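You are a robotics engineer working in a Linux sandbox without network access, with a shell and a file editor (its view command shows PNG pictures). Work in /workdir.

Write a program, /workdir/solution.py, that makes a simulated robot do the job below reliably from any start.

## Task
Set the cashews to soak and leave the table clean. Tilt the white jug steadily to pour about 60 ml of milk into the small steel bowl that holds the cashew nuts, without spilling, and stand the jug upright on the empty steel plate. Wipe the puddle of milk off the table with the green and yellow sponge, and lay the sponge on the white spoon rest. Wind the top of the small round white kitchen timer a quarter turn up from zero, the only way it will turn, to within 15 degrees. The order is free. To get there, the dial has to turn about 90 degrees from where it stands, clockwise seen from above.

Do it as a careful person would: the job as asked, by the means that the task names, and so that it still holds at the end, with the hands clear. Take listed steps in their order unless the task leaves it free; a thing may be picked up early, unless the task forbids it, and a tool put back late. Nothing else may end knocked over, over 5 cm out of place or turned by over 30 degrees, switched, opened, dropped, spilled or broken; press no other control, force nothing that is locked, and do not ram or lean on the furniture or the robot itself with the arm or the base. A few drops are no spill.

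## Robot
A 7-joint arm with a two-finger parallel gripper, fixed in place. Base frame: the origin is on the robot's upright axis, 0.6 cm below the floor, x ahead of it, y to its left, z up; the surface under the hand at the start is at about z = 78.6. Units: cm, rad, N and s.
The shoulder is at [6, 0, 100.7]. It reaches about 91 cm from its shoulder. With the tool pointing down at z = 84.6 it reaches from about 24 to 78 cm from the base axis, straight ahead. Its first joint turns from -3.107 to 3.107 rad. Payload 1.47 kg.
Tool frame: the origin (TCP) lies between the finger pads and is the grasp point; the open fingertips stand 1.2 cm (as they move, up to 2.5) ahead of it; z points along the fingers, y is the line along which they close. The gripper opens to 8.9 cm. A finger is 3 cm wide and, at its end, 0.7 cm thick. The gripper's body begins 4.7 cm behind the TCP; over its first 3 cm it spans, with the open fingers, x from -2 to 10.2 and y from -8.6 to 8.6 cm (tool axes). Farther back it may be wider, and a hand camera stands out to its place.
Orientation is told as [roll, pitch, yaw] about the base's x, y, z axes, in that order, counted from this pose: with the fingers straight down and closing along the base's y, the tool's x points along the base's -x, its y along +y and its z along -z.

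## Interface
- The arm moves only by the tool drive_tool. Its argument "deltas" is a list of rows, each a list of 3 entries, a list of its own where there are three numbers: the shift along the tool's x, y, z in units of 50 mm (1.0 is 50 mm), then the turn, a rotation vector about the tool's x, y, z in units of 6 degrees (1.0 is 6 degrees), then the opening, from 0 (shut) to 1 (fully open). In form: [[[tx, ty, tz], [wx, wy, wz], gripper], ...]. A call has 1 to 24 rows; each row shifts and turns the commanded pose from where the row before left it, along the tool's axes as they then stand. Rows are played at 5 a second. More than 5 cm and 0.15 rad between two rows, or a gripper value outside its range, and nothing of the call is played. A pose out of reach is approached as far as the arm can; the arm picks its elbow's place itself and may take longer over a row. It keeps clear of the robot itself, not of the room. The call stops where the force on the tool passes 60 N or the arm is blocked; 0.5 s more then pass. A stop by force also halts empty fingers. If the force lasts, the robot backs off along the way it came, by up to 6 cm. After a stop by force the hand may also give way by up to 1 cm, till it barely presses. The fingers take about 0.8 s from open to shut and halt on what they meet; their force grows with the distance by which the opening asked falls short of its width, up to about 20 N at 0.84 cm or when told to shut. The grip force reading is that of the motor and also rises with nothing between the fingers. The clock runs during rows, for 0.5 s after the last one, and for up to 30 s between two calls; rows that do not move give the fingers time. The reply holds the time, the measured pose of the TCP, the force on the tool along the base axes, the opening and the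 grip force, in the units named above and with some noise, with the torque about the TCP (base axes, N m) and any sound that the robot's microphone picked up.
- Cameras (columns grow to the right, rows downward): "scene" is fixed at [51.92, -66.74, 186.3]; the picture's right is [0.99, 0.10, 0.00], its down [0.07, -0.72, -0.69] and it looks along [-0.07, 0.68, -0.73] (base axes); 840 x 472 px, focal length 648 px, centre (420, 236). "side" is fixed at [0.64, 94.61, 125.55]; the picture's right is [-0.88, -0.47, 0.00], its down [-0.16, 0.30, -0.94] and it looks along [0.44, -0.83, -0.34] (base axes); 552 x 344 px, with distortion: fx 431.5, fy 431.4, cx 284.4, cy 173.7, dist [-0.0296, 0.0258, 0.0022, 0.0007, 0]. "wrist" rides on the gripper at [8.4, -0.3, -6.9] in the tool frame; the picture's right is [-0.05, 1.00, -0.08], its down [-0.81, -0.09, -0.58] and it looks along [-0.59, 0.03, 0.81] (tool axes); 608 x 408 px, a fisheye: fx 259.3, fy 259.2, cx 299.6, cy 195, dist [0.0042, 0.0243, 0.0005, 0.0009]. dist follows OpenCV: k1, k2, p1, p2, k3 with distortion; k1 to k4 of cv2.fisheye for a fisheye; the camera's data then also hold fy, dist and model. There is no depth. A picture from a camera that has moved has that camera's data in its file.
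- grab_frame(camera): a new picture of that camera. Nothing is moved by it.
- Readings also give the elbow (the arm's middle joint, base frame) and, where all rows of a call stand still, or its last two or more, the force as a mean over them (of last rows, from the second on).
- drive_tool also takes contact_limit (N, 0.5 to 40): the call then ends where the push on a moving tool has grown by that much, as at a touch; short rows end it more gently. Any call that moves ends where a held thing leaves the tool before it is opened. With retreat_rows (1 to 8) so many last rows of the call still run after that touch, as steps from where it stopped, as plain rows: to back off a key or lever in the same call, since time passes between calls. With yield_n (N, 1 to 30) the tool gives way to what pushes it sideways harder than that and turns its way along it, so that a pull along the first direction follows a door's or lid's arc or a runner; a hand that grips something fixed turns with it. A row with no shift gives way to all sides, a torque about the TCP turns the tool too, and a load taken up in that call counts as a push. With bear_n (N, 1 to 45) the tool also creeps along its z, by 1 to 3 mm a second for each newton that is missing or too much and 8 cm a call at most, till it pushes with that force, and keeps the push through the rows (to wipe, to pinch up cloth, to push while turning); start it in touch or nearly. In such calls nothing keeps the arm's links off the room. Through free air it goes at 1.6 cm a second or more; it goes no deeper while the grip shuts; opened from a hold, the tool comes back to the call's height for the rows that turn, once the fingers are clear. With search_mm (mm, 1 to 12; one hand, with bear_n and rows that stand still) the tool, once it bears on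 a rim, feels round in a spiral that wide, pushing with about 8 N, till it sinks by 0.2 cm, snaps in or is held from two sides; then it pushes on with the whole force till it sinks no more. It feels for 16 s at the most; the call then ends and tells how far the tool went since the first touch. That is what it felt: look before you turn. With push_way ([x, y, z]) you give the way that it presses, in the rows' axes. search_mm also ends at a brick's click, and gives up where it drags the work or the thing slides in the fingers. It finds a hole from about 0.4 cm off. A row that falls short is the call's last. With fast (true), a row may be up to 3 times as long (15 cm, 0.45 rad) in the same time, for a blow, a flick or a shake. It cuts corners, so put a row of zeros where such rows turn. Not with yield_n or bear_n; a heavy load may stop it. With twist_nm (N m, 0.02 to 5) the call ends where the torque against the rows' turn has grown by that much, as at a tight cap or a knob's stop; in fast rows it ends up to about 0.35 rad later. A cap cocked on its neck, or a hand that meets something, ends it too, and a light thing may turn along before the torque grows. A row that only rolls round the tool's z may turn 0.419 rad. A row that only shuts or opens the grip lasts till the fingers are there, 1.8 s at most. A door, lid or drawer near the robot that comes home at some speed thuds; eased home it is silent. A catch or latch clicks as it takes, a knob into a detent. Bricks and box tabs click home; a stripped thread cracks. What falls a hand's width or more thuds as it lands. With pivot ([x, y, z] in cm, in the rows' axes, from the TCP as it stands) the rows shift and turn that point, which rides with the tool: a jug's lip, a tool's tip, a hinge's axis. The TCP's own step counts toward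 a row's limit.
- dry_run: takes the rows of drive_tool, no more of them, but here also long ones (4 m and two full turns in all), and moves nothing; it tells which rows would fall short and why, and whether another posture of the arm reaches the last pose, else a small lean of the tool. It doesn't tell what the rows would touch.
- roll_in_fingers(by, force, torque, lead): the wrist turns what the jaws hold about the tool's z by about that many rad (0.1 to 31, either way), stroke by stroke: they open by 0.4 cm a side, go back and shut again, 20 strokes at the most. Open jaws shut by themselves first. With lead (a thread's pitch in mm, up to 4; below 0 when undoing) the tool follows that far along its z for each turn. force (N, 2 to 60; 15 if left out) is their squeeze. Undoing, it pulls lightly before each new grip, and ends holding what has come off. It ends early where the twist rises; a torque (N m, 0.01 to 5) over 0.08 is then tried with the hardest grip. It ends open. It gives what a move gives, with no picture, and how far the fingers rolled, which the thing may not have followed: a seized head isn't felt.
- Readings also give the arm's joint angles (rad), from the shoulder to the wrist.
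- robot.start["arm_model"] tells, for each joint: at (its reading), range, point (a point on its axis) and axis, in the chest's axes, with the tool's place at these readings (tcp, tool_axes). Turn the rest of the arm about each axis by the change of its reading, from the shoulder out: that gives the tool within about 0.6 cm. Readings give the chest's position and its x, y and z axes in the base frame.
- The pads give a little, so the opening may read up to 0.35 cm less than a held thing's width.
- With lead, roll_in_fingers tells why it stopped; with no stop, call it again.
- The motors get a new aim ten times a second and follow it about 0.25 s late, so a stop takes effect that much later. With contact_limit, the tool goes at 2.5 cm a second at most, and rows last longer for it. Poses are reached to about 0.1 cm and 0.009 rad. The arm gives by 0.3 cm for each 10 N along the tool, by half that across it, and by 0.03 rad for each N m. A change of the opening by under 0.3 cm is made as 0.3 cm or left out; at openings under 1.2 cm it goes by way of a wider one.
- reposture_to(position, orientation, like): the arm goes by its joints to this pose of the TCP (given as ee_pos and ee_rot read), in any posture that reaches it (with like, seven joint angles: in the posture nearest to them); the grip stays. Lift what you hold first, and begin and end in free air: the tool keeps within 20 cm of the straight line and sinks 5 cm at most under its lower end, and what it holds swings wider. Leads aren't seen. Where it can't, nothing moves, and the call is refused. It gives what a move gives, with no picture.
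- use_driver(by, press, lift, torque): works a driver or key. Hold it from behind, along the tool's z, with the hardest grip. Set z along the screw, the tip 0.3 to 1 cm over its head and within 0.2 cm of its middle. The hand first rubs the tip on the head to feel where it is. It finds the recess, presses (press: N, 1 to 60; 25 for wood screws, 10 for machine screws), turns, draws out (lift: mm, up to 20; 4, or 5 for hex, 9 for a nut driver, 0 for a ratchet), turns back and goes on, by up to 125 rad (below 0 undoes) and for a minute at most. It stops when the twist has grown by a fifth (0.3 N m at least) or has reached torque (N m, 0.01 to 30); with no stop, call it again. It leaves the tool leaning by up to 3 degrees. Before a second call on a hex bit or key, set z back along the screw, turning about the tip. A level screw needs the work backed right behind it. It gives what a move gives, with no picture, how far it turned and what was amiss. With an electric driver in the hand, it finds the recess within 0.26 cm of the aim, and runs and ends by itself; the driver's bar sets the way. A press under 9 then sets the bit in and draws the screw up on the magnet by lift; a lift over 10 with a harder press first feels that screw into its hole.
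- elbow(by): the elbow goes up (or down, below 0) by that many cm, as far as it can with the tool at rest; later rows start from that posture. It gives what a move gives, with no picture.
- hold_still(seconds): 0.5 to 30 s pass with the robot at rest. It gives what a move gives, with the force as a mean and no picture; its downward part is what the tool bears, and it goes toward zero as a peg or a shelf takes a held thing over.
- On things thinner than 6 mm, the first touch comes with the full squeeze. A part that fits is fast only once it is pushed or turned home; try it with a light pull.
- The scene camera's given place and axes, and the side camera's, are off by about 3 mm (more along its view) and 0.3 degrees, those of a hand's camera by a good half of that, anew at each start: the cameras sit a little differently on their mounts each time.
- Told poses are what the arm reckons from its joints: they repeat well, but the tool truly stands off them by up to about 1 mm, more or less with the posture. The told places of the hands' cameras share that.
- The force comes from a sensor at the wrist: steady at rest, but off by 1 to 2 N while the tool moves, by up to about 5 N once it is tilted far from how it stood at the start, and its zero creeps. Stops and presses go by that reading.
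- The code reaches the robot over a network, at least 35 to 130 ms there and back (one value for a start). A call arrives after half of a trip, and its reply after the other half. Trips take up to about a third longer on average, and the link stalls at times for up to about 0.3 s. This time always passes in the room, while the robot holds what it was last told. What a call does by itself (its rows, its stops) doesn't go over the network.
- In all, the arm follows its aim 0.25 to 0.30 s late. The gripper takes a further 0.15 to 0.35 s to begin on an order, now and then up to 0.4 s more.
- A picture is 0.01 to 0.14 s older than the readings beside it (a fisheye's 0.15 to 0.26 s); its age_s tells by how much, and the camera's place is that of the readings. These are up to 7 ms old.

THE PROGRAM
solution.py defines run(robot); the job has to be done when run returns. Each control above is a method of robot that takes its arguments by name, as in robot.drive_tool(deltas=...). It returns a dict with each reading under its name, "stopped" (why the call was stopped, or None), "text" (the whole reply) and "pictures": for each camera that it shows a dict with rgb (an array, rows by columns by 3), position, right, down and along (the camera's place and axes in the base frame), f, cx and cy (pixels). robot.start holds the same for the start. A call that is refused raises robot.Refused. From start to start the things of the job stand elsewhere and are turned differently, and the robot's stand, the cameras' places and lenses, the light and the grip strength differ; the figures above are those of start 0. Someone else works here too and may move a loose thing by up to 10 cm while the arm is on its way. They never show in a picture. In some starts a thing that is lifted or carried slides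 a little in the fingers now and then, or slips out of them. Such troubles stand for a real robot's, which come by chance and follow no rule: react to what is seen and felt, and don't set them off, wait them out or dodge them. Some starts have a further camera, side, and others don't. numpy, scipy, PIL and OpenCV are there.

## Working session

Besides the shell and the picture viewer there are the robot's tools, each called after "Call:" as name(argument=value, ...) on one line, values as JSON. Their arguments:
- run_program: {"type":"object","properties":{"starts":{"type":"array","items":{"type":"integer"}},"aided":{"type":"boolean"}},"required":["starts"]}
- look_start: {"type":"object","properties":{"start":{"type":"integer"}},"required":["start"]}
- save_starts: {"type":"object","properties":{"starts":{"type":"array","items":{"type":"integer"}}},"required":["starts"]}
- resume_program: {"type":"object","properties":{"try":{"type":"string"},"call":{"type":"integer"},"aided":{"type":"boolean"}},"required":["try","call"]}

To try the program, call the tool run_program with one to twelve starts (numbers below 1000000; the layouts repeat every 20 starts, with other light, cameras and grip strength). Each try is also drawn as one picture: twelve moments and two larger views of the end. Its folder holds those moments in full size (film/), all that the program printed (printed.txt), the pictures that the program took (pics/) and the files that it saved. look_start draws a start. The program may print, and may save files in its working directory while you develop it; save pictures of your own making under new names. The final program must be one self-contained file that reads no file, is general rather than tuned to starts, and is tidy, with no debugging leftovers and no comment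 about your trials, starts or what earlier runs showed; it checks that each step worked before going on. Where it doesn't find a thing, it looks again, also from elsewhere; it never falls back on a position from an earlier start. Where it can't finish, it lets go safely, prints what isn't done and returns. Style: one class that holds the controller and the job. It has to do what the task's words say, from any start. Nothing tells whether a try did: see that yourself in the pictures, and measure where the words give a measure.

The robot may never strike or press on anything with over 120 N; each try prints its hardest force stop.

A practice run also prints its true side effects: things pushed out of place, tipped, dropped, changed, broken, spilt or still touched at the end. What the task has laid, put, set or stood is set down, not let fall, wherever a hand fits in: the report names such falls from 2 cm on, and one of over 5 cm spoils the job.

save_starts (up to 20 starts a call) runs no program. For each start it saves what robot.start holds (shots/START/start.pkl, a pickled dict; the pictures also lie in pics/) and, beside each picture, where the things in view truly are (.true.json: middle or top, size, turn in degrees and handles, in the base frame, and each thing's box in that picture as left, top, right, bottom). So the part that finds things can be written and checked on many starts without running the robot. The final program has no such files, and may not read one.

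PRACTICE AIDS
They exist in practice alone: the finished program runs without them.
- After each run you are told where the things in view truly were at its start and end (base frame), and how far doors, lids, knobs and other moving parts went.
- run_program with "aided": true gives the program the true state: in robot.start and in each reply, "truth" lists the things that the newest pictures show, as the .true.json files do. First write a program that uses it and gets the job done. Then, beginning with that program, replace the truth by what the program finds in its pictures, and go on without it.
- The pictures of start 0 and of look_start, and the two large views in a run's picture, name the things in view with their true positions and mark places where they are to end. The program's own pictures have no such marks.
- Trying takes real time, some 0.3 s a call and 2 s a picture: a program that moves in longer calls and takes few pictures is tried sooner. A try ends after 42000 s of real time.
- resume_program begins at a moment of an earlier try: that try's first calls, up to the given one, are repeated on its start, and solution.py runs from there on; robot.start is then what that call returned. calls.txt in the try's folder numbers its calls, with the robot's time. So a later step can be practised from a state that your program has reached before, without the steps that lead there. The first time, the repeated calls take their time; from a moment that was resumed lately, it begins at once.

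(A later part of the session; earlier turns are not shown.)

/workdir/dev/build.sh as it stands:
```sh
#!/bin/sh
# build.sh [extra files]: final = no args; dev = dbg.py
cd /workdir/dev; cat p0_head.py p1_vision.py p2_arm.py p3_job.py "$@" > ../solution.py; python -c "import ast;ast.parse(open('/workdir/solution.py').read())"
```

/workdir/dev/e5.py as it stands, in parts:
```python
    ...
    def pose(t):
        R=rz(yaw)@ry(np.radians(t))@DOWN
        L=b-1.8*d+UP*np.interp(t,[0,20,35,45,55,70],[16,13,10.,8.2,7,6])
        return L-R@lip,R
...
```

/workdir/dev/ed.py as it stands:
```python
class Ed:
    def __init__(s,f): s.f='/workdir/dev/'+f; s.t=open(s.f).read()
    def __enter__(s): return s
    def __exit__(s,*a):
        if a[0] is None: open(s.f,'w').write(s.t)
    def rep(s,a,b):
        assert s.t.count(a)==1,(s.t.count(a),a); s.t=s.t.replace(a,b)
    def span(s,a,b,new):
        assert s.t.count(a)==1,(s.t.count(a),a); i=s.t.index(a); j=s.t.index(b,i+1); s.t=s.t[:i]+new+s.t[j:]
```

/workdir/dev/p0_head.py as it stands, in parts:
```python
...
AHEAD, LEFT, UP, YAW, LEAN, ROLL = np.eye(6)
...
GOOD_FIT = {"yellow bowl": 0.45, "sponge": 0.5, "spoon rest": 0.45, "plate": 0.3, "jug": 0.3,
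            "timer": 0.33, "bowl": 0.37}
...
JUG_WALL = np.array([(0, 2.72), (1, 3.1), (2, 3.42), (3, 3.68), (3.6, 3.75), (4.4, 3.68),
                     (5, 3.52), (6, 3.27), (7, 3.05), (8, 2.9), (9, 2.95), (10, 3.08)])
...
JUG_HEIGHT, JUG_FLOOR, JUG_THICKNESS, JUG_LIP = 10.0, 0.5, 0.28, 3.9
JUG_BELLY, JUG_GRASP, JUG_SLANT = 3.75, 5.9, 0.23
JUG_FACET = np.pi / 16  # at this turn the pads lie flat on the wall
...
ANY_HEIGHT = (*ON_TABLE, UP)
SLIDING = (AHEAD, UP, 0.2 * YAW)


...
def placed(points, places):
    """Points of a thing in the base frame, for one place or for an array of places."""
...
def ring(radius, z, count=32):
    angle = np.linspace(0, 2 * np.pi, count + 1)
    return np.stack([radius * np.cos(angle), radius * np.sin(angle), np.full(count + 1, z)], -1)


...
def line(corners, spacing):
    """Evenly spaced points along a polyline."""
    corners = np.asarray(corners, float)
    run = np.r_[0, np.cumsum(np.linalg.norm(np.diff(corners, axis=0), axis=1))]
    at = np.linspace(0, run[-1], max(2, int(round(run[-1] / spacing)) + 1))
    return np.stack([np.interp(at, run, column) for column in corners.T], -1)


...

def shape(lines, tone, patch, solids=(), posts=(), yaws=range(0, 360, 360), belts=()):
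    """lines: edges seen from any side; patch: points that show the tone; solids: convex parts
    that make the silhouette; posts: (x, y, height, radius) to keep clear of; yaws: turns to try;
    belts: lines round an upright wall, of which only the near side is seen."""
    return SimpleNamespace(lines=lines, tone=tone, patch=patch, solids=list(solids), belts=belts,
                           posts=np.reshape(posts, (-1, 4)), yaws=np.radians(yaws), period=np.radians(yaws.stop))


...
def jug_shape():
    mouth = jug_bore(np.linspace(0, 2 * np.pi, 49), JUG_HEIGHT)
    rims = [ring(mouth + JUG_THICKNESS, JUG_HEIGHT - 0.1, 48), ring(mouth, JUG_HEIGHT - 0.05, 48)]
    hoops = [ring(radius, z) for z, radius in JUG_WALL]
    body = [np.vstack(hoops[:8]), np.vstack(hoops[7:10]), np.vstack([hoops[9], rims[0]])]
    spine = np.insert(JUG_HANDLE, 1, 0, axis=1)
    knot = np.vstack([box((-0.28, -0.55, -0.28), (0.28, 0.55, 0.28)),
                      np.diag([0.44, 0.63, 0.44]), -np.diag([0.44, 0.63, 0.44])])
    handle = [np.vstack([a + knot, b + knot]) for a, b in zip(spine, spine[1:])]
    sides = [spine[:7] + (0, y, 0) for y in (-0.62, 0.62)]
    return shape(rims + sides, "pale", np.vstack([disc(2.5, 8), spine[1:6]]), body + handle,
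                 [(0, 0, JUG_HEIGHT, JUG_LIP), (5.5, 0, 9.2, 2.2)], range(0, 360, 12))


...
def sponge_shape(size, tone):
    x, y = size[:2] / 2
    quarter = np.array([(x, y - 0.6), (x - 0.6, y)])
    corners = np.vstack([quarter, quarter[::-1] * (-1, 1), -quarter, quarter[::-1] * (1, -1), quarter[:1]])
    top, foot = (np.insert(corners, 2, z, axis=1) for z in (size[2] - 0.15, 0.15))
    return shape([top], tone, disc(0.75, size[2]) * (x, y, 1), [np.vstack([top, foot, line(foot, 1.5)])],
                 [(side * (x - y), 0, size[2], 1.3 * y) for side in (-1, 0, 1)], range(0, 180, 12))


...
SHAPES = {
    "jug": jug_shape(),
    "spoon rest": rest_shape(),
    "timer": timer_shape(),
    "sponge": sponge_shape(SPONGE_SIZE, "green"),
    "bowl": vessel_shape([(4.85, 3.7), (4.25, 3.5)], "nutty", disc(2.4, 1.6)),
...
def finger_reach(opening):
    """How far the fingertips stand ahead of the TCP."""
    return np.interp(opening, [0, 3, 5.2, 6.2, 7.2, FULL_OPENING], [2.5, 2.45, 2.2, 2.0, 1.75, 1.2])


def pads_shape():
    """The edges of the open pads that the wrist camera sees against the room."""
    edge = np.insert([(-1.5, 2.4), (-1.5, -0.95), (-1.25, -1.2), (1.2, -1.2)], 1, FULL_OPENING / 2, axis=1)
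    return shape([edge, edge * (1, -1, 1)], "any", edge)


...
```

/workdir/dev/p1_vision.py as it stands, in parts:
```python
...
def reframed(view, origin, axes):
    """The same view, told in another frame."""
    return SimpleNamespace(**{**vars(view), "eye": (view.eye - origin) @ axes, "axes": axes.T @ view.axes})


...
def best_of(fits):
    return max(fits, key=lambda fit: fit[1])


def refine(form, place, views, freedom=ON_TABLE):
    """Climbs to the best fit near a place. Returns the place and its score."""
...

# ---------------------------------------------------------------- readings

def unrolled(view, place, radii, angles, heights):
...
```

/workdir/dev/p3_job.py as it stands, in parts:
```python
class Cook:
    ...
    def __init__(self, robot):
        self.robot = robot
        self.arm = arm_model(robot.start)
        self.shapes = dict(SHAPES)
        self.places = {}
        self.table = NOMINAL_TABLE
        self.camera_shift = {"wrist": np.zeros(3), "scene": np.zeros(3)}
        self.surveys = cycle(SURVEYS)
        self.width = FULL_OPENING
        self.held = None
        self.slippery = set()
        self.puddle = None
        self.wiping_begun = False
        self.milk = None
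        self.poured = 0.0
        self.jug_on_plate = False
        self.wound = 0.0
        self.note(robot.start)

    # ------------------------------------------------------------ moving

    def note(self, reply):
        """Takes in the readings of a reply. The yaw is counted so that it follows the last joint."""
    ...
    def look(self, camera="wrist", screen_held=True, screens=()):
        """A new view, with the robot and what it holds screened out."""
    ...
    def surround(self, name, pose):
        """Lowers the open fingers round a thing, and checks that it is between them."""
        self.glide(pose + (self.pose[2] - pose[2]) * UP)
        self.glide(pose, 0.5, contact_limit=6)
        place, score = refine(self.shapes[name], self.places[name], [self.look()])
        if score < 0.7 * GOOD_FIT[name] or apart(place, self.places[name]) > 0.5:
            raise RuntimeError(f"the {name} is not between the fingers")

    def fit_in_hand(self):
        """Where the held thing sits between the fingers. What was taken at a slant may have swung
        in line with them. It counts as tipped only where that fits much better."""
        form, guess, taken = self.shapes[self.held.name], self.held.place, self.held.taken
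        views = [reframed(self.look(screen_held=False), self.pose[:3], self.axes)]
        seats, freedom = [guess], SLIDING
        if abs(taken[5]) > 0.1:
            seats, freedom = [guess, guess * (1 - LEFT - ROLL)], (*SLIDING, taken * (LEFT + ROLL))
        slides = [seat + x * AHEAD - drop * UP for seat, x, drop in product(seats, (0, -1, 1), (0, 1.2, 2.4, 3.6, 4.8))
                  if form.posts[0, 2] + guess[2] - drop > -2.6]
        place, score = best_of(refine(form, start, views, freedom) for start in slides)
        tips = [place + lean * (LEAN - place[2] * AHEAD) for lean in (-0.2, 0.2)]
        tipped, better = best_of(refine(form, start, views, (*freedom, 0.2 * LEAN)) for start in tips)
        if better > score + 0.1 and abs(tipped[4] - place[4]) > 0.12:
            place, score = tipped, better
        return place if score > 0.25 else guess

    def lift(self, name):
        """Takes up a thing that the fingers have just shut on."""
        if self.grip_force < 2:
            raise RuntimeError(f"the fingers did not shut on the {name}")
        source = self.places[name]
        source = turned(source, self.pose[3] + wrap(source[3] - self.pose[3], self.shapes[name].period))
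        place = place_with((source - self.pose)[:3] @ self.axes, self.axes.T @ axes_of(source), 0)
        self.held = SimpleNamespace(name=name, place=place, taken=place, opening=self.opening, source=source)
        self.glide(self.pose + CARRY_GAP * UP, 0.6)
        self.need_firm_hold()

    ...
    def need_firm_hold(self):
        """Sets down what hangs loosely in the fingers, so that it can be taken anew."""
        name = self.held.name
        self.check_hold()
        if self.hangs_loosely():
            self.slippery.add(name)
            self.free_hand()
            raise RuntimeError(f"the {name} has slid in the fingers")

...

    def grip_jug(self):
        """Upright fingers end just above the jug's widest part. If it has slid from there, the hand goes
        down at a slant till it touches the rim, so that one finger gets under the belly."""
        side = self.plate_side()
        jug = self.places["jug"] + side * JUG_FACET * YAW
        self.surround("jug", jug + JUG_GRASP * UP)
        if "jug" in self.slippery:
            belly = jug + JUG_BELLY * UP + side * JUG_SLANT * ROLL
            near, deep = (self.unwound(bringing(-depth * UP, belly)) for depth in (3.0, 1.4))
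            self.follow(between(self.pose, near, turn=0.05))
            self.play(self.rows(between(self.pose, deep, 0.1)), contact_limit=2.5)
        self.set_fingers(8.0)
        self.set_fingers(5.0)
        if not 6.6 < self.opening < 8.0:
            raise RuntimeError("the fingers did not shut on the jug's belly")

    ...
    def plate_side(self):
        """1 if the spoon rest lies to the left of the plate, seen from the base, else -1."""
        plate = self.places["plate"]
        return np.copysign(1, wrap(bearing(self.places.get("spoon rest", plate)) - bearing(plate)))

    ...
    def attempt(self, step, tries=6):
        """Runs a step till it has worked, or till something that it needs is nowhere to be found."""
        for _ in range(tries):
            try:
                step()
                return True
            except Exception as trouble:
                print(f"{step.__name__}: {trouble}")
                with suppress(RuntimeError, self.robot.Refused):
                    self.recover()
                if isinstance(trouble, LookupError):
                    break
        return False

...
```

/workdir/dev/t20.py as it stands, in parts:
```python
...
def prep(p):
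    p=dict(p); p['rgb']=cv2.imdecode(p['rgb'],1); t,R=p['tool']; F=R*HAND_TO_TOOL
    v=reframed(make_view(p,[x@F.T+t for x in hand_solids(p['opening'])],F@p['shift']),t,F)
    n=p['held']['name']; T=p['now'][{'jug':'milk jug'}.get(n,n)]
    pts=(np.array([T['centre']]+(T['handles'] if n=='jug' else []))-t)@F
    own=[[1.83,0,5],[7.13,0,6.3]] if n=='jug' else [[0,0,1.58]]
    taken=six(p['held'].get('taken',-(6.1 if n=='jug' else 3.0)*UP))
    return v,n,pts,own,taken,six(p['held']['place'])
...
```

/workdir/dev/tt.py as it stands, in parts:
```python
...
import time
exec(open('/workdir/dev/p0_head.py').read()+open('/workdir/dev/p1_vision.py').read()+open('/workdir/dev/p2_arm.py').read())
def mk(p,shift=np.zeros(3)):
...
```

```bash
cd /workdir/dev; cp p0_head.py old/p0_v5.py; cp p1_vision.py old/p1_v5.py; cp p3_job.py old/p3_v5.py; python - <<'E'
from ed import Ed
with Ed('p0_head.py') as e:
    e.rep('JUG_BELLY, JUG_GRASP, JUG_SLANT = 3.75, 5.9, 0.23','JUG_BELLY, JUG_GRASP, JUG_SLANT = 3.75, 6.05, 0.23')
    e.rep('SLIDING = (AHEAD, UP, 0.2 * YAW)','SLIDING = (AHEAD, UP, 0.2 * YAW)\nTIPPING = 0.2 * LEAN + 1.2 * AHEAD')
    e.rep('''yaws=range(0, 360, 360), belts=()):''','''yaws=range(0, 360, 360), belts=(), skin=()):''')
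    e.rep('''of which only the near side is seen."""''','''of which only the near side is seen; skin: points that pads may touch."""''')
    e.rep('solids=list(solids), belts=belts,','solids=list(solids), belts=belts, skin=skin,')
    e.rep('''(5.5, 0, 9.2, 2.2)], range(0, 360, 12))''','''(5.5, 0, 9.2, 2.2)], range(0, 360, 12),
                 skin=np.vstack([ring(radius, z) for z, radius in line(JUG_WALL, 0.1)]))''')
    e.rep('''for side in (-1, 0, 1)], range(0, 180, 12))''','''for side in (-1, 0, 1)], range(0, 180, 12),
                 skin=line(top, 0.3))''')
    e.rep('''def pads_shape():''','''def width_between_pads(form, place, opening):
    """How wide a thing is where the pads meet it; its place is in the hand's frame."""
    x, y, z = placed(form.skin, place).T
    return np.ptp(np.r_[0, y[(np.abs(x) < 1.5) & (np.abs(z + finger_reach(opening) - 2) < 2)]])


def tipped(place, lean):
    """A place in the hand's frame, swung about the fingertips."""
    arm = -1.8 - place[2]
    return place + lean * LEAN + arm * np.sin(lean) * AHEAD + arm * (1 - np.cos(lean)) * UP


def pads_shape():''')
with Ed('p1_vision.py') as e:
    e.rep('''# ---------------------------------------------------------------- readings
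''','''def seat_in_hand(form, held, opening, view):
    """Where a held thing sits, by a view in the hand's frame and by the opening. What was taken at a slant
    may have swung in line with the fingers. It counts as tipped only where nothing else fits."""
    def misfit(place):
        return max(abs(width_between_pads(form, place, opening) - held.give - opening) - 0.2, 0)

    def best_from(starts, freedom):
        fits = (refine(form, start, [view], freedom) for start in sorted(starts, key=misfit)[:12])
        return best_of((place, score - 0.6 * misfit(place)) for place, score in fits)

    seats, freedom = [held.taken], SLIDING
    if abs(held.taken[5]) > 0.1:
        seats, freedom = [held.taken, held.taken * (1 - LEFT - ROLL)], (*SLIDING, held.taken * (LEFT + ROLL))
    seats = [seat - drop * UP for drop in np.arange(0, 5, 0.8) for seat in seats]
    place, score = best_from([held.place], freedom)
    fits = [(place, score + 0.07), best_from([seat + x * AHEAD for seat in seats for x in (0, -1, 1)], freedom)]
    if max(score, fits[1][1]) < GOOD_FIT[held.name] - 0.02:
        tips = [tipped(seat, lean) for seat in seats for lean in (-0.75, -0.5, -0.25, 0.25)]
        fits.append(best_from(tips, (*freedom, TIPPING)))
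    return best_of([(held.place, 0.2), *fits])[0]


# ---------------------------------------------------------------- readings
''')
E
cat > t21.py <<'E'
from t20 import *
for i,(run,p) in enumerate(D):
    if i%2!=int(sys.argv[1]): continue
    v,n,pts,own,taken,guess=prep(p); t0=time.time()
    give=(.13 if abs(taken[5])<.1 else -.1) if n=='jug' else 6.35-p['opening']
    a=seat_in_hand(SHAPES[n],SimpleNamespace(name=n,place=taken,taken=taken,give=give),p['opening'],v)
    e=np.linalg.norm(placed(own,a)-pts,axis=1).max()
    if e>.6: print(i,run,p['tag'],n,p['opening'],'e %.1f'%e,np.round(a,2).tolist(),'%.2f'%refine(SHAPES[n],a,[v],SLIDING)[1],flush=True)
E
(python t21.py 0 > o0.txt & python t21.py 1 > o1.txt; wait); cat o0.txt o1.txt | sort -n > o.txt; grep -v 028_start76 o.txt; grep 028_start76 o.txt | awk '{printf "%s ",$7}'
```

```text
105 016_start60 46 sponge 4.76 e 1.2 [-0.79, 0.0, -4.41, 0.01, -0.32, 0.0] 0.33
216 017_start70 31 sponge 4.83 e 1.1 [-0.51, 0.0, -4.18, -0.02, -0.32, 0.0] 0.43
230 017_start73 29 sponge 4.72 e 1.6 [-0.99, 0.0, -4.74, -0.01, -0.44, 0.0] 0.35
255 023_start69 29 jug 6.07 e 0.7 [-0.11, 0.09, -8.94, 0.19, 0.0, 0.02] 0.55
327 028_start70 11 jug 5.85 e 2.1 [-4.12, -0.03, -10.4, -0.12, -0.65, -0.0] 0.35
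332 028_start70 23 jug 6.97 e 4.2 [-0.34, 0.06, -5.78, -0.17, -0.0, 0.0] 0.38
336 028_start70 27 jug 6.49 e 0.7 [-2.45, 0.06, -8.13, -0.21, -0.46, 0.0] 0.37
337 028_start70 28 jug 6.26 e 2.7 [-4.51, 0.06, -8.89, -0.2, -0.56, 0.0] 0.30
338 028_start70 30 jug 6.26 e 3.8 [-0.62, 0.06, -7.86, -0.27, -0.0, 0.0] 0.30
339 028_start70 31 jug 6.26 e 3.8 [-0.62, 0.06, -7.86, -0.27, -0.0, 0.0] 0.30
416 028_start80 11 jug 6.12 e 2.3 [-3.49, -0.03, -9.41, -0.16, -0.56, -0.0] 0.26
417 028_start80 13 jug 6.12 e 0.8 [-1.73, -0.03, -9.34, -0.19, -0.41, -0.0] 0.32
418 028_start80 14 jug 6.12 e 1.7 [-2.35, -0.03, -10.08, -0.19, -0.42, -0.0] 0.32
1.4 1.6 1.8 1.7 2.2 2.1 0.8 0.7 1.4 0.7 0.6 1.4 0.8 2.5 2.5 1.7 1.0 2.6 1.4 0.9 2.6 2.6 2.1 7.2 7.8 1.2 2.1 7.2 1.3 0.9 7.7 1.1 1.3 7.5 2.2 2.1 7.2 2.3 2.4 2.3 
```

```bash
cd /workdir/dev; python - <<'E'
from ed import Ed
with Ed('p1_vision.py') as e:
    e.rep('if max(score, fits[1][1]) < GOOD_FIT[held.name] - 0.02:','if max(score, fits[1][1]) < 0.3:')
with Ed('p3_job.py') as e:
    e.rep('self.slippery = set()','self.failed_lifts = 0')
    e.span('    def fit_in_hand(self):','    def lift(self, name):','''    def fit_in_hand(self):
        view = reframed(self.look(screen_held=False), self.pose[:3], self.axes)
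        return seat_in_hand(self.shapes[self.held.name], self.held, self.opening, view)

''')
    e.rep('''        self.held = SimpleNamespace(name=name, place=place, taken=place, opening=self.opening, source=source)
''','''        give = width_between_pads(self.shapes[name], place, self.opening) - self.opening
        self.held = SimpleNamespace(name=name, place=place, taken=place, opening=self.opening, give=give, source=source)
''')
    e.rep('''            self.slippery.add(name)
''','')
    e.span('    def grip_jug(self):','            belly = jug','''    def grip_jug(self):
        """Upright fingers end just above the jug's widest part. If it keeps sliding from there, the hand
        goes down at a slant till it touches the rim, so that one finger gets under the belly."""
        side = self.plate_side() if self.failed_lifts > 1 else 0
        jug = self.places["jug"] + side * JUG_FACET * YAW
        self.surround("jug", jug + JUG_GRASP * UP)
        if side:
''')
    e.rep('''        self.jug_on_plate = False
        self.lift("jug")
''','''        self.jug_on_plate = False
        try:
            self.lift("jug")
        except RuntimeError:
            self.failed_lifts += 1
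            raise
''')
    e.rep('with suppress(RuntimeError, self.robot.Refused):','with suppress(Exception):')
E
./build.sh dbg.py
```

```text
(no output)
```

Call:
run_program(starts=[70,76,80,78,77,79], aided=true)

```text
start 70: the program ran to its end; ended at 241 s after 167 calls; force stops 0; side effects: none; picture: runs/029_start70/film.png
truly, at the start (base frame, cm): milk jug middle [60.5, -8.9, 83.4], turned -129.0 degrees; cashew bowl middle [48.8, 1.2, 80.5], turned -109.0 degrees; steel serving plate middle [75.7, 18.4, 79.6], turned -36.0 degrees; sponge middle [28.5, 24.4, 80.1]; spoon rest middle [66.9, 33.4, 79.9], turned -148.0 degrees; dial middle [15.6, 41.6, 83.2], turned to 0.0 degrees (shut 0.0, open 355.0); plantain slice middle [51.3, 40.7, 79.8]; plantain slice middle [51.3, 43.8, 80.2]; plantain slice middle [54.9, 42.3, 79.4]; plantain slice middle [49.3, 45.9, 79.4]; plantain slice middle [50.3, 47.9, 80.5]; yellow bowl middle [53.9, 46.2, 81.0], turned -50.0 degrees; plantain slice middle [58.5, 42.3, 79.7]; plantain slice middle [53.9, 46.0, 79.4]; plantain slice middle [58.4, 45.5, 80.4]; plantain slice middle [53.9, 49.8, 80.0]
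truly, at the end (base frame, cm): milk jug middle [72.4, 16.8, 83.8], turned -83.0 degrees; cashew bowl middle [48.8, 1.2, 80.5], turned -109.0 degrees; steel serving plate middle [75.7, 18.4, 79.6], turned -36.0 degrees; sponge middle [65.8, 31.8, 81.6]; spoon rest middle [67.1, 33.1, 79.9], turned -148.0 degrees; dial middle [15.5, 41.9, 83.2], turned to 91.5 degrees (shut 0.0, open 355.0); kitchen timer middle [15.5, 41.9, 80.2], turned -23.0 degrees; power key middle [30.7, 59.5, 84.4], slid to -0.0 (shut 0.0, open 0.1); plantain slice middle [49.3, 45.9, 79.4]; plantain slice middle [50.3, 47.9, 80.5]; plantain slice middle [51.3, 43.8, 80.2]; plantain slice middle [51.3, 40.7, 79.8]; plantain slice middle [50.6, 50.9, 79.6]; yellow bowl middle [53.9, 46.2, 81.0], turned -50.0 degrees
truly, parts that move: dial turns from 0 (shut) to 355 (open) degrees: 0 at the start, 0 to 92.5 on the way, 91.5 at the end; power key slides from 0 (shut) to 1 (open) mm: -0 at the start, -0 to -0 on the way, -0 at the end; menu key slides from 0 (shut) to 1 (open) mm: -0 at the start, -0 to -0 on the way, -0 at the end; up key slides from 0 (shut) to 1 (open) mm: -0 at the start, -0 to -0 on the way, -0 at the end; down key slides from 0 (shut) to 1 (open) mm: -0 at the start, -0 to -0 on the way, -0 at the end; timer key slides from 0 (shut) to 1 (open) mm: -0 at the start, -0 to -0 on the way, -0 at the end; lock key slides from 0 (shut) to 1 (open) mm: -0 at the start, -0 to -0 on the way, -0 at the end
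poured 51 ml
wound the timer to 93 degrees
all done

start 76: the program ran to its end; ended at 448 s after 302 calls; force stops 0; side effects: none; picture: runs/029_start76/film.png
truly, at the start (base frame, cm): milk jug middle [53.2, -2.6, 83.8], turned -94.0 degrees; cashew bowl middle [51.1, 17.8, 80.8], turned 145.0 degrees; steel serving plate middle [67.7, 28.2, 80.0], turned -51.0 degrees; sponge middle [23.2, 41.2, 80.4]; spoon rest middle [57.1, 41.1, 80.2], turned -136.0 degrees; dial middle [5.3, 45.3, 83.5], turned to 0.0 degrees (shut 0.0, open 355.0); plantain slice middle [41.6, 47.9, 80.1]; plantain slice middle [41.3, 50.9, 80.5]; plantain slice middle [39.0, 52.8, 79.7]; kitchen timer middle [5.3, 45.3, 80.5], turned 35.0 degrees; plantain slice middle [39.8, 54.9, 80.8]; power key middle [18.8, 64.1, 84.7], slid to -0.0 (shut 0.0, open 0.1); plantain slice middle [45.0, 49.9, 79.7]; yellow bowl middle [43.5, 53.7, 81.3], turned -43.0 degrees; menu key middle [16.9, 65.8, 84.7], slid to -0.0 (shut 0.0, open 0.1); plantain slice middle [43.6, 53.5, 79.8]
truly, at the end (base frame, cm): milk jug middle [68.1, 27.6, 84.2], turned -73.0 degrees; cashew bowl middle [51.1, 17.8, 80.8], turned 145.0 degrees; steel serving plate middle [67.7, 28.3, 80.0], turned -51.0 degrees; sponge middle [55.6, 40.0, 81.9]; spoon rest middle [57.1, 41.1, 80.2], turned -136.0 degrees; dial middle [5.3, 45.5, 83.5], turned to 96.3 degrees (shut 0.0, open 355.0); kitchen timer middle [5.3, 45.5, 80.5], turned 35.0 degrees; power key middle [18.8, 64.1, 84.7], slid to -0.0 (shut 0.0, open 0.1); menu key middle [16.9, 65.8, 84.7], slid to -0.0 (shut 0.0, open 0.1); up key middle [15.1, 67.5, 84.7], slid to -0.0 (shut 0.0, open 0.1); down key middle [6.8, 75.2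, 84.7], slid to -0.0 (shut 0.0, open 0.1); timer key middle [5.1, 76.8, 84.7], slid to -0.0 (shut 0.0, open 0.1); lock key middle [3.2, 78.5, 84.7], slid to -0.0 (shut 0.0, open 0.1); plantain slice middle [39.0, 52.8, 79.7]; plantain slice middle [39.8, 54.9, 80.8]; plantain slice middle [41.3, 50.9, 80.5]
truly, parts that move: dial turns from 0 (shut) to 355 (open) degrees: 0 at the start, 0 to 97.7 on the way, 96.3 at the end; power key slides from 0 (shut) to 1 (open) mm: -0 at the start, -0 to -0 on the way, -0 at the end; menu key slides from 0 (shut) to 1 (open) mm: -0 at the start, -0 to -0 on the way, -0 at the end; up key slides from 0 (shut) to 1 (open) mm: -0 at the start, -0 to -0 on the way, -0 at the end; down key slides from 0 (shut) to 1 (open) mm: -0 at the start, -0 to -0 on the way, -0 at the end; timer key slides from 0 (shut) to 1 (open) mm: -0 at the start, -0 to -0 on the way, -0 at the end; lock key slides from 0 (shut) to 1 (open) mm: -0 at the start, -0 to -0 on the way, -0 at the end
soak_cashews: something was felt in the way
soak_cashews: only 42 ml have been poured
soak_cashews: the jug has slipped out
poured 56 ml
wound the timer to 97 degrees
all done

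start 80: the program ran to its end; ended at 338 s after 231 calls; force stops 0; side effects: none; picture: runs/029_start80/film.png
truly, at the start (base frame, cm): milk jug middle [61.3, 1.1, 83.6], turned -166.0 degrees; cashew bowl middle [50.1, 13.7, 80.6], turned -180.0 degrees; steel serving plate middle [70.8, 27.8, 79.8], turned -42.0 degrees; sponge middle [38.4, 38.8, 80.2]; spoon rest middle [59.7, 42.2, 80.0], turned -149.0 degrees; dial middle [25.7, 32.6, 83.4], turned to 0.0 degrees (shut 0.0, open 355.0); cashew middle [50.1, 11.7, 79.4], turned -68.0 degrees; cashew middle [47.9, 13.6, 79.4], turned -162.0 degrees; cashew middle [49.6, 13.7, 79.4], turned -153.0 degrees; cashew middle [50.9, 14.1, 79.5], turned 24.0 degrees
truly, at the end (base frame, cm): milk jug middle [69.2, 26.4, 84.0], turned -75.0 degrees; cashew bowl middle [50.0, 13.7, 80.6], turned -180.0 degrees; steel serving plate middle [70.8, 27.8, 79.8], turned -42.0 degrees; sponge middle [57.7, 41.4, 81.7]; spoon rest middle [59.7, 42.2, 80.0], turned -149.0 degrees; dial middle [26.6, 32.9, 83.4], turned to 87.1 degrees (shut 0.0, open 355.0); kitchen timer middle [26.6, 32.9, 80.3], turned 3.0 degrees; plantain slice middle [45.0, 48.1, 79.9]; plantain slice middle [44.7, 51.1, 80.3]; plantain slice middle [42.5, 53.1, 79.5]; plantain slice middle [43.4, 55.1, 80.7]; plantain slice middle [48.4, 49.9, 79.5]; yellow bowl middle [47.1, 53.8, 81.2], turned -45.0 degrees; plantain slice middle [47.2, 53.5, 79.6]; plantain slice middle [43.5, 58.2, 79.8]; plantain slice middle [52.0, 50.2, 79.8]
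truly, parts that move: dial turns from 0 (shut) to 355 (open) degrees: 0 at the start, 0 to 88.7 on the way, 87.1 at the end; power key slides from 0 (shut) to 1 (open) mm: -0 at the start, -0 to -0 on the way, -0 at the end; menu key slides from 0 (shut) to 1 (open) mm: -0 at the start, -0 to -0 on the way, -0 at the end; up key slides from 0 (shut) to 1 (open) mm: -0 at the start, -0 to -0 on the way, -0 at the end; down key slides from 0 (shut) to 1 (open) mm: -0 at the start, -0 to -0 on the way, -0 at the end
soak_cashews: only 40 ml have been poured
poured 65 ml
wound the timer to 88 degrees
all done

start 78: the program ran to its end; ended at 250 s after 167 calls; force stops 0; side effects: none; picture: runs/029_start78/film.png
truly, at the start (base frame, cm): milk jug middle [45.5, -35.9, 82.1], turned 142.0 degrees; cashew bowl middle [33.4, -19.7, 79.2], turned -160.0 degrees; steel serving plate middle [63.3, -23.0, 78.3], turned -100.0 degrees; sponge middle [45.9, 7.1, 78.8]; spoon rest middle [66.3, -5.4, 78.6], turned -171.0 degrees; dial middle [29.2, 26.0, 81.9], turned to 0.0 degrees (shut 0.0, open 355.0); cashew middle [35.4, -18.9, 77.9], turned 40.0 degrees; cashew middle [34.1, -21.6, 77.9], turned -48.0 degrees; cashew middle [34.1, -19.1, 78.1], turned 43.0 degrees; cashew middle [33.0, -19.9, 77.9], turned -133.0 degrees; cashew middle [32.7, -17.8, 77.9], turned 131.0 degrees; cashew middle [31.4, -20.6, 77.9], turned -142.0 degrees; wooden spatula middle [70.8, -36.6, 77.7], turned 12.0 degrees
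truly, at the end (base frame, cm): milk jug middle [62.9, -23.6, 82.5], turned -119.0 degrees; cashew bowl middle [33.4, -19.7, 79.2], turned -160.0 degrees; steel serving plate middle [63.3, -23.0, 78.3], turned -100.0 degrees; sponge middle [64.8, -6.3, 80.3]; spoon rest middle [66.3, -5.8, 78.6], turned -171.0 degrees; dial middle [29.4, 26.4, 81.9], turned to 89.6 degrees (shut 0.0, open 355.0); kitchen timer middle [29.4, 26.4, 78.9], turned 93.0 degrees; power key middle [53.7, 37.2, 83.1], slid to -0.0 (shut 0.0, open 0.1); menu key middle [53.6, 39.8, 83.1], slid to -0.0 (shut 0.0, open 0.1); up key middle [53.5, 42.2, 83.1], slid to -0.0 (shut 0.0, open 0.1); plantain slice middle [60.3, 15.0, 78.1]; down key middle [52.8, 53.6, 83.1], slid to -0.0 (shut 0.0, open 0.1); plantain slice middle [58.9, 9.7, 78.5]; plantain slice middle [60.7, 12.1, 78.9]; plantain slice middle [62.4, 16.0, 79.2]; timer key middle [52.7, 55.8, 83.1], slid to -0.0 (shut 0.0, open 0.1)
truly, parts that move: dial turns from 0 (shut) to 355 (open) degrees: 0 at the start, 0 to 90.9 on the way, 89.6 at the end; up key slides from 0 (shut) to 1 (open) mm: -0 at the start, -0 to -0 on the way, -0 at the end; menu key slides from 0 (shut) to 1 (open) mm: -0 at the start, -0 to -0 on the way, -0 at the end; down key slides from 0 (shut) to 1 (open) mm: -0 at the start, -0 to -0 on the way, -0 at the end; timer key slides from 0 (shut) to 1 (open) mm: -0 at the start, -0 to -0 on the way, -0 at the end; power key slides from 0 (shut) to 1 (open) mm: -0 at the start, -0 to -0 on the way, -0 at the end; lock key slides from 0 (shut) to 1 (open) mm: -0 at the start, -0 to -0 on the way, -0 at the end
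poured 53 ml
wound the timer to 89 degrees
all done

start 77: the program ran to its end; ended at 277 s after 196 calls; force stops 0; side effects: none; picture: runs/029_start77/film.png
truly, at the start (base frame, cm): milk jug middle [61.9, -9.2, 83.6], turned 58.0 degrees; cashew bowl middle [51.9, -0.1, 80.6], turned -115.0 degrees; steel serving plate middle [75.5, 13.3, 79.8], turned -62.0 degrees; sponge middle [39.1, 25.0, 80.2]; spoon rest middle [64.8, 28.8, 80.0], turned -141.0 degrees; dial middle [12.1, 34.2, 83.3], turned to 0.0 degrees (shut 0.0, open 355.0); cashew middle [51.1, -2.1, 79.4], turned -98.0 degrees; cashew middle [51.7, -0.6, 79.4], turned -88.0 degrees; cashew middle [53.7, -0.9, 79.4], turned -3.0 degrees; cashew middle [51.9, 0.8, 79.5], turned 88.0 degrees; cashew middle [50.0, 0.7, 79.4], turned 176.0 degrees; cashew middle [52.7, 1.8, 79.4], turned 85.0 degrees
truly, at the end (base frame, cm): milk jug middle [73.6, 12.1, 84.0], turned -87.0 degrees; cashew bowl middle [51.9, -0.1, 80.6], turned -115.0 degrees; steel serving plate middle [75.5, 13.3, 79.8], turned -62.0 degrees; sponge middle [63.9, 27.3, 81.7]; spoon rest middle [65.2, 28.6, 80.0], turned -142.0 degrees; dial middle [12.1, 34.4, 83.3], turned to 92.8 degrees (shut 0.0, open 355.0); kitchen timer middle [12.1, 34.4, 80.3], turned -73.0 degrees; power key middle [30.4, 55.5, 84.5], slid to -0.0 (shut 0.0, open 0.1); menu key middle [28.7, 57.5, 84.5], slid to -0.0 (shut 0.0, open 0.1); up key middle [27.2, 59.4, 84.5], slid to -0.0 (shut 0.0, open 0.1); down key middle [20.1, 68.3, 84.5], slid to -0.0 (shut 0.0, open 0.1); timer key middle [18.7, 70.1, 84.5], slid to -0.0 (shut 0.0, open 0.1); lock key middle [17.1, 72.1, 84.5], slid to -0.0 (shut 0.0, open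 0.1); plantain slice middle [48.6, 41.3, 79.5]; plantain slice middle [49.7, 43.3, 80.6]; plantain slice middle [50.5, 36.1, 79.9]
truly, parts that move: dial turns from 0 (shut) to 355 (open) degrees: 0 at the start, 0 to 94.1 on the way, 92.8 at the end; power key slides from 0 (shut) to 1 (open) mm: -0 at the start, -0 to -0 on the way, -0 at the end; menu key slides from 0 (shut) to 1 (open) mm: -0 at the start, -0 to -0 on the way, -0 at the end; up key slides from 0 (shut) to 1 (open) mm: -0 at the start, -0 to -0 on the way, -0 at the end; down key slides from 0 (shut) to 1 (open) mm: -0 at the start, -0 to -0 on the way, -0 at the end; timer key slides from 0 (shut) to 1 (open) mm: -0 at the start, -0 to -0 on the way, -0 at the end; lock key slides from 0 (shut) to 1 (open) mm: -0 at the start, -0 to -0 on the way, -0 at the end
soak_cashews: the bowl is no longer where it was
poured 60 ml
wound the timer to 94 degrees
all done

start 79: the program ran to its end; ended at 395 s after 302 calls; force stops 0; side effects: none; picture: runs/029_start79/film.png
truly, at the start (base frame, cm): milk jug middle [46.2, -4.1, 83.9], turned 138.0 degrees; cashew bowl middle [47.0, 15.0, 80.9], turned 34.0 degrees; steel serving plate middle [64.1, 26.9, 80.1], turned -44.0 degrees; sponge middle [26.3, 42.5, 80.5]; spoon rest middle [54.6, 41.0, 80.3], turned -152.0 degrees; dial middle [10.8, 37.5, 83.6], turned to 0.0 degrees (shut 0.0, open 355.0); kitchen timer middle [10.8, 37.5, 80.6], turned 9.0 degrees; plantain slice middle [37.7, 46.1, 80.2]; plantain slice middle [37.3, 49.1, 80.6]; plantain slice middle [35.0, 51.0, 79.8]; plantain slice middle [35.9, 53.1, 80.9]; plantain slice middle [41.0, 48.1, 79.8]; cashew middle [45.8, 16.6, 79.7], turned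 146.0 degrees; yellow bowl middle [39.6, 51.9, 81.4], turned -43.0 degrees; cashew middle [45.3, 13.7, 79.7], turned -126.0 degrees; plantain slice middle [39.7, 51.7, 79.9]
truly, at the end (base frame, cm): milk jug middle [64.6, 26.0, 84.3], turned -72.0 degrees; cashew bowl middle [47.0, 15.0, 80.9], turned 34.0 degrees; steel serving plate middle [64.1, 26.9, 80.1], turned -44.0 degrees; sponge middle [26.3, 42.5, 80.5]; spoon rest middle [54.6, 41.0, 80.3], turned -152.0 degrees; dial middle [11.3, 38.0, 83.6], turned to 86.9 degrees (shut 0.0, open 355.0); kitchen timer middle [11.3, 38.0, 80.6], turned 3.0 degrees; power key middle [15.0, 62.5, 84.8], slid to -0.0 (shut 0.0, open 0.1); menu key middle [13.1, 64.3, 84.8], slid to -0.0 (shut 0.0, open 0.1); up key middle [11.4, 65.9, 84.8], slid to -0.0 (shut 0.0, open 0.1); plantain slice middle [35.0, 51.0, 79.8]; plantain slice middle [37.7, 46.1, 80.2]; plantain slice middle [37.3, 49.1, 80.6]; plantain slice middle [35.9, 53.1, 80.9]; plantain slice middle [35.8, 56.1, 80.0]; yellow bowl middle [39.6, 51.9, 81.4], turned -43.0 degrees
truly, parts that move: dial turns from 0 (shut) to 355 (open) degrees: 0 at the start, 0 to 88.2 on the way, 86.9 at the end; power key slides from 0 (shut) to 1 (open) mm: -0 at the start, -0 to -0 on the way, -0 at the end; menu key slides from 0 (shut) to 1 (open) mm: -0 at the start, -0 to -0 on the way, -0 at the end; up key slides from 0 (shut) to 1 (open) mm: -0 at the start, -0 to -0 on the way, -0 at the end
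poured 52 ml
wipe_puddle: the sponge is not between the fingers
wipe_puddle: the sponge is not between the fingers
wipe_puddle: the sponge is not between the fingers
wipe_puddle: the sponge is not between the fingers
wipe_puddle: the sponge is not between the fingers
wipe_puddle: the sponge is not between the fingers
lay_sponge: the sponge is not between the fingers
lay_sponge: the sponge is not between the fingers
lay_sponge: the sponge is not between the fingers
lay_sponge: the sponge is not between the fingers
lay_sponge: the sponge is not between the fingers
lay_sponge: the sponge is not between the fingers
wound the timer to 88 degrees
not done: wiping up the puddle, laying the sponge on the spoon rest
```

```bash
cd /workdir/runs; for s in 76 80; do echo == $s; cut -c1-230 029_start$s/log.txt | grep -E 'check_hold|!!|grip_jug| off|touch_down|milk |pour_milk' | grep -v ' op 4' | head -28; done; echo; grep -E 'track bowl|!!' 029_start77/log.txt | cut -c1-200;  grep -E 'sponge' 029_start79/log.txt | cut -c1-200 | head -8
```

```text
== 76
46.5 #8 align_scene_camera ->  milk 212.27 table 78.84 [78.8, 81.1] [0.94, 1.76, 0.0]
56.3 #9 grip_jug ->  6.03 7.25 28.0 [-0.7, -0.1, 0.8]
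59.1 #10 check_hold -> False [0.06, 0.01, -6.03, 0.0, 0.0, -0.0] op 7.25 27.8 true-est [-0.02, 0.1, -0.07] 0 est [-0.0, 0.0] fit [-0.06, 0.01, -6.15, 0.0, 0.0, -0.0]
66.3 #11 check_hold -> True [-0.1, 0.01, -6.79, 0.0, 0.0, -0.0] op 6.98 27.9 true-est [0.01, 0.04, -0.1] 2 est [-0.0, -0.17] fit [-0.1, 0.01, -6.79, 0.0, 0.0, -0.0]
74.9 #13 check_hold -> True [-0.18, 0.01, -7.35, 0.01, 0.0, -0.0] op 6.79 28.0 true-est [0.02, -0.01, -0.13] 4 est [-0.06, 0.0] fit [-0.18, 0.01, -7.35, 0.01, 0.0, -0.0]
77.3 #14 check_hold -> False [-0.18, 0.01, -7.35, 0.01, 0.0, -0.0] op 6.79 28.1 true-est [-0.0, -0.02, -0.14] 4 est [-0.06, 0.0] fit [-0.14, 0.01, -7.35, 0.01, 0.0, -0.0]
84.2 #16 check_hold -> False [-0.18, 0.01, -7.35, 0.01, 0.0, -0.0] op 6.79 27.9 true-est [0.05, -0.14, -0.14] 26 est [30.43, 0.02] fit [-0.18, 0.01, -7.39, 0.01, 0.0, -0.0]
93.6 #16 pour_milk -> 
102.1 #18 check_hold -> False [-0.18, 0.01, -7.35, 0.01, 0.0, -0.0] op 6.67 28.2 true-est [0.05, -0.03, -0.48] 6 est [0.12, 0.17] fit [-0.26, 0.01, -7.67, 0.02, 0.0, -0.0]
105.4 #19 check_hold -> True [-0.22, 0.01, -7.99, 0.02, 0.0, -0.0] op 6.51 27.5 true-est [0.03, -0.1, -0.35] 7 est [0.12, 0.11] fit [-0.22, 0.01, -7.99, 0.02, 0.0, -0.0]
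105.4 touch_down !!RAISED RuntimeError('something was felt in the way')
105.4 stand_jug !!RAISED RuntimeError('something was felt in the way')
105.4 soak_cashews !!RAISED RuntimeError('something was felt in the way')
106.8 #20 check_hold -> False [-0.22, 0.01, -7.99, 0.02, 0.0, -0.0] op 6.51 28.7 true-est [0.03, -0.1, -0.36] 7 est [0.12, 0.11] fit [-0.22, 0.01, -7.99, 0.02, 0.0, -0.0]
116.8 #21 check_hold -> False [-0.22, 0.01, -7.99, 0.02, 0.0, -0.0] op 6.51 28.0 true-est [0.01, -0.06, -0.34] 7 est [-0.0, -0.11] fit [-0.3, 0.01, -8.03, 0.02, 0.0, -0.0]
120.3 #21 touch_down ->  8.28 [0.0, -0.2, -4.6] 6.51 27.5
123.9 recover !!RAISED RuntimeError('the jug has slid in the fingers')
146.2 #25 grip_jug ->  5.98 7.29 27.9 [-0.8, 0.2, 0.9]
149.1 #26 check_hold -> False [0.19, -0.04, -5.98, 0.0, 0.0, -0.0] op 7.29 28.0 true-est [0.02, 0.12, -0.08] 0 est [-0.0, 0.0] fit [0.11, -0.04, -6.1, 0.01, 0.0, -0.0]
159.1 #28 check_hold -> False [0.19, -0.04, -5.98, 0.0, 0.0, -0.0] op 7.29 28.2 true-est [0.03, 0.1, -0.07] 0 est [0.46, -0.0] fit [0.11, -0.04, -6.06, 0.0, 0.0, -0.0]
163.9 #28 touch_down ->  6.4 [-0.1, 0.1, -4.0] 7.29 27.9
178.1 soak_cashews !!RAISED RuntimeError('only 42 ml have been poured')
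202.4 #35 grip_jug ->  6.44 7.25 28.2 [-0.4, -0.3, 0.9]
205.2 #36 check_hold -> False [-0.01, -0.0, -6.04, -0.01, -0.0, -0.0] op 7.25 27.4 true-est [-0.08, 0.09, -0.07] 0 est [-0.0, 0.0] fit [-0.05, -0.0, -5.88, -0.01, -0.0, -0.0]
  off [0.07, -0.01, 0.46, -0.0, -0.0, 0.01] [0.46, 0.83, -0.02, 0.99, 0.01, 1.31, 1.7] {} [1.4, -0.3, 3.8]
  !!stopped stopped in row 1: the held thing left the tool; the commanded pose is now the measured one [67.56, 29.3, 91.5] [-0.2, -0.4, 0.3] 4.99 0.3
207.9 carry !!RAISED RuntimeError('the jug has slipped out')
207.9 bring_jug_to_bowl 1.0 !!RAISED RuntimeError('the jug has slipped out')
== 80
48.5 #8 align_scene_camera ->  milk 210.41 table 78.64 [78.6, 81.0] [0.24, 0.36, 0.0]
57.5 #9 grip_jug ->  6.04 7.24 27.6 [0.1, -0.5, 0.0]
60.2 #10 check_hold -> False [0.0, 0.04, -6.04, 0.0, 0.0, -0.0] op 7.24 27.4 true-est [-0.03, -0.02, -0.07] 0 est [0.11, -0.0] fit [0.0, 0.04, -5.88, 0.0, 0.0, -0.0]
73.8 #12 check_hold -> False [0.0, 0.04, -6.04, 0.0, 0.0, -0.0] op 7.08 27.5 true-est [-0.1, -0.03, -0.51] 2 est [-0.29, 0.0] fit [0.0, 0.04, -6.44, 0.0, 0.0, -0.0]
77.5 #13 check_hold -> False [0.0, 0.04, -6.04, 0.0, 0.0, -0.0] op 7.08 28.0 true-est [-0.09, -0.02, -0.54] 1 est [0.4, 0.17] fit [0.0, 0.04, -6.44, -0.01, 0.0, -0.0]
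84.7 #15 check_hold -> False [0.0, 0.04, -6.04, 0.0, 0.0, -0.0] op 7.08 27.5 true-est [0.13, -0.23, -0.48] 29 est [30.31, -0.01] fit [0.0, 0.04, -6.48, 0.0, 0.0, -0.0]
93.8 #15 pour_milk -> 
102.3 #17 check_hold -> False [0.0, 0.04, -6.04, 0.0, 0.0, -0.0] op 7.08 28.1 true-est [-0.1, 0.09, -0.56] 2 est [-0.06, 0.0] fit [-0.04, 0.04, -6.48, 0.0, 0.0, -0.0]
105.5 #17 touch_down ->  7.52 [0.1, -0.1, -5.1] 7.0 27.6
118.2 soak_cashews !!RAISED RuntimeError('only 40 ml have been poured')
142.0 #24 grip_jug ->  6.36 7.28 28.0 [0.5, 0.1, -0.2]
144.7 #25 check_hold -> False [0.04, -0.05, -5.96, -0.0, -0.0, 0.0] op 7.28 28.3 true-est [0.02, 0.14, -0.11] 0 est [-0.0, 0.0] fit [-0.08, -0.05, -5.88, -0.0, 0.0, 0.0]
158.2 #27 check_hold -> False [0.04, -0.05, -5.96, -0.0, -0.0, 0.0] op 7.28 27.7 true-est [-0.05, -0.12, -0.1] 0 est [-0.23, -0.0] fit [-0.04, -0.05, -5.6, -0.0, 0.0, 0.0]
164.7 #29 check_hold -> False [0.04, -0.05, -5.96, -0.0, -0.0, 0.0] op 7.28 28.0 true-est [-0.07, -0.11, -0.19] 40 est [40.34, -0.05] fit [-0.08, -0.05, -5.84, -0.0, 0.0, 0.0]
174.6 #29 pour_milk -> 
184.7 #31 check_hold -> False [0.04, -0.05, -5.96, -0.0, -0.0, 0.0] op 7.28 28.1 true-est [-0.03, 0.14, -0.07] 0 est [-0.11, -0.0] fit [-0.04, -0.05, -5.88, -0.0, 0.0, 0.0]
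189.2 #31 touch_down ->  6.36 [0.1, -0.1, -2.9] 7.28 27.8
236.4 #41 touch_down ->  3.12 [0.0, -0.6, 0.9] 4.84 7.6
263.3 #44 touch_down ->  4.45 [-0.3, 0.0, 1.3] 4.84 6.8
  !!stopped stopped in row 2: the held thing left the tool; the commanded pose is now the measured one [26.14, 32.94, 87.23] [0.0, -0.3, 0.5] 3.12 0.0

64.0 #11 track bowl ->  [51.88, 0.04, 78.24, 0.0] 0.36 w
65.6 #12 track bowl -> 0.16 [51.84, -0.12, 78.24, 0.0] 0.53 S
80.7 #14 track bowl -> 0.14 [51.72, -0.04, 78.24, 0.0] 0.6 w
80.7 bring_jug_to_bowl 1.02 !!RAISED RuntimeError('the bowl is no longer where it was')
80.7 pour_milk !!RAISED RuntimeError('the bowl is no longer where it was')
80.7 soak_cashews !!RAISED RuntimeError('the bowl is no longer where it was')
108.4 #20 track bowl -> 0.26 [51.56, -0.24, 78.24, 0.0] 0.38 w
116.5 #22 track bowl -> 0.22 [51.76, -0.16, 78.24, 0.0] 0.56 S
  !!MOVED sponge [63.7, 27.9, 81.6] [63.9, 27.3, 81.7] None None hand [63.36, 27.62, 82.48, 0.65, 0.0, 0.0]
116.7 #21 track sponge -> 0.15 [26.32, 42.48, 78.48, 1.76] 0.81 w
120.9 #22 track sponge -> 0.22 [26.4, 42.28, 78.48, 1.76] 0.55 w
127.5 wipe_puddle !!RAISED RuntimeError('the sponge is not between the fingers')
134.9 #24 track sponge -> 0.21 [26.32, 42.44, 78.48, 1.76] 0.82 w
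139.3 #25 track sponge -> 0.27 [26.44, 42.24, 78.48, 1.76] 0.51 w
145.9 wipe_puddle !!RAISED RuntimeError('the sponge is not between the fingers')
153.4 #27 track sponge -> 0.23 [26.32, 42.44, 78.48, 1.76] 0.83 w
157.5 #28 track sponge -> 0.23 [26.44, 42.24, 78.48, 1.76] 0.52 w
```

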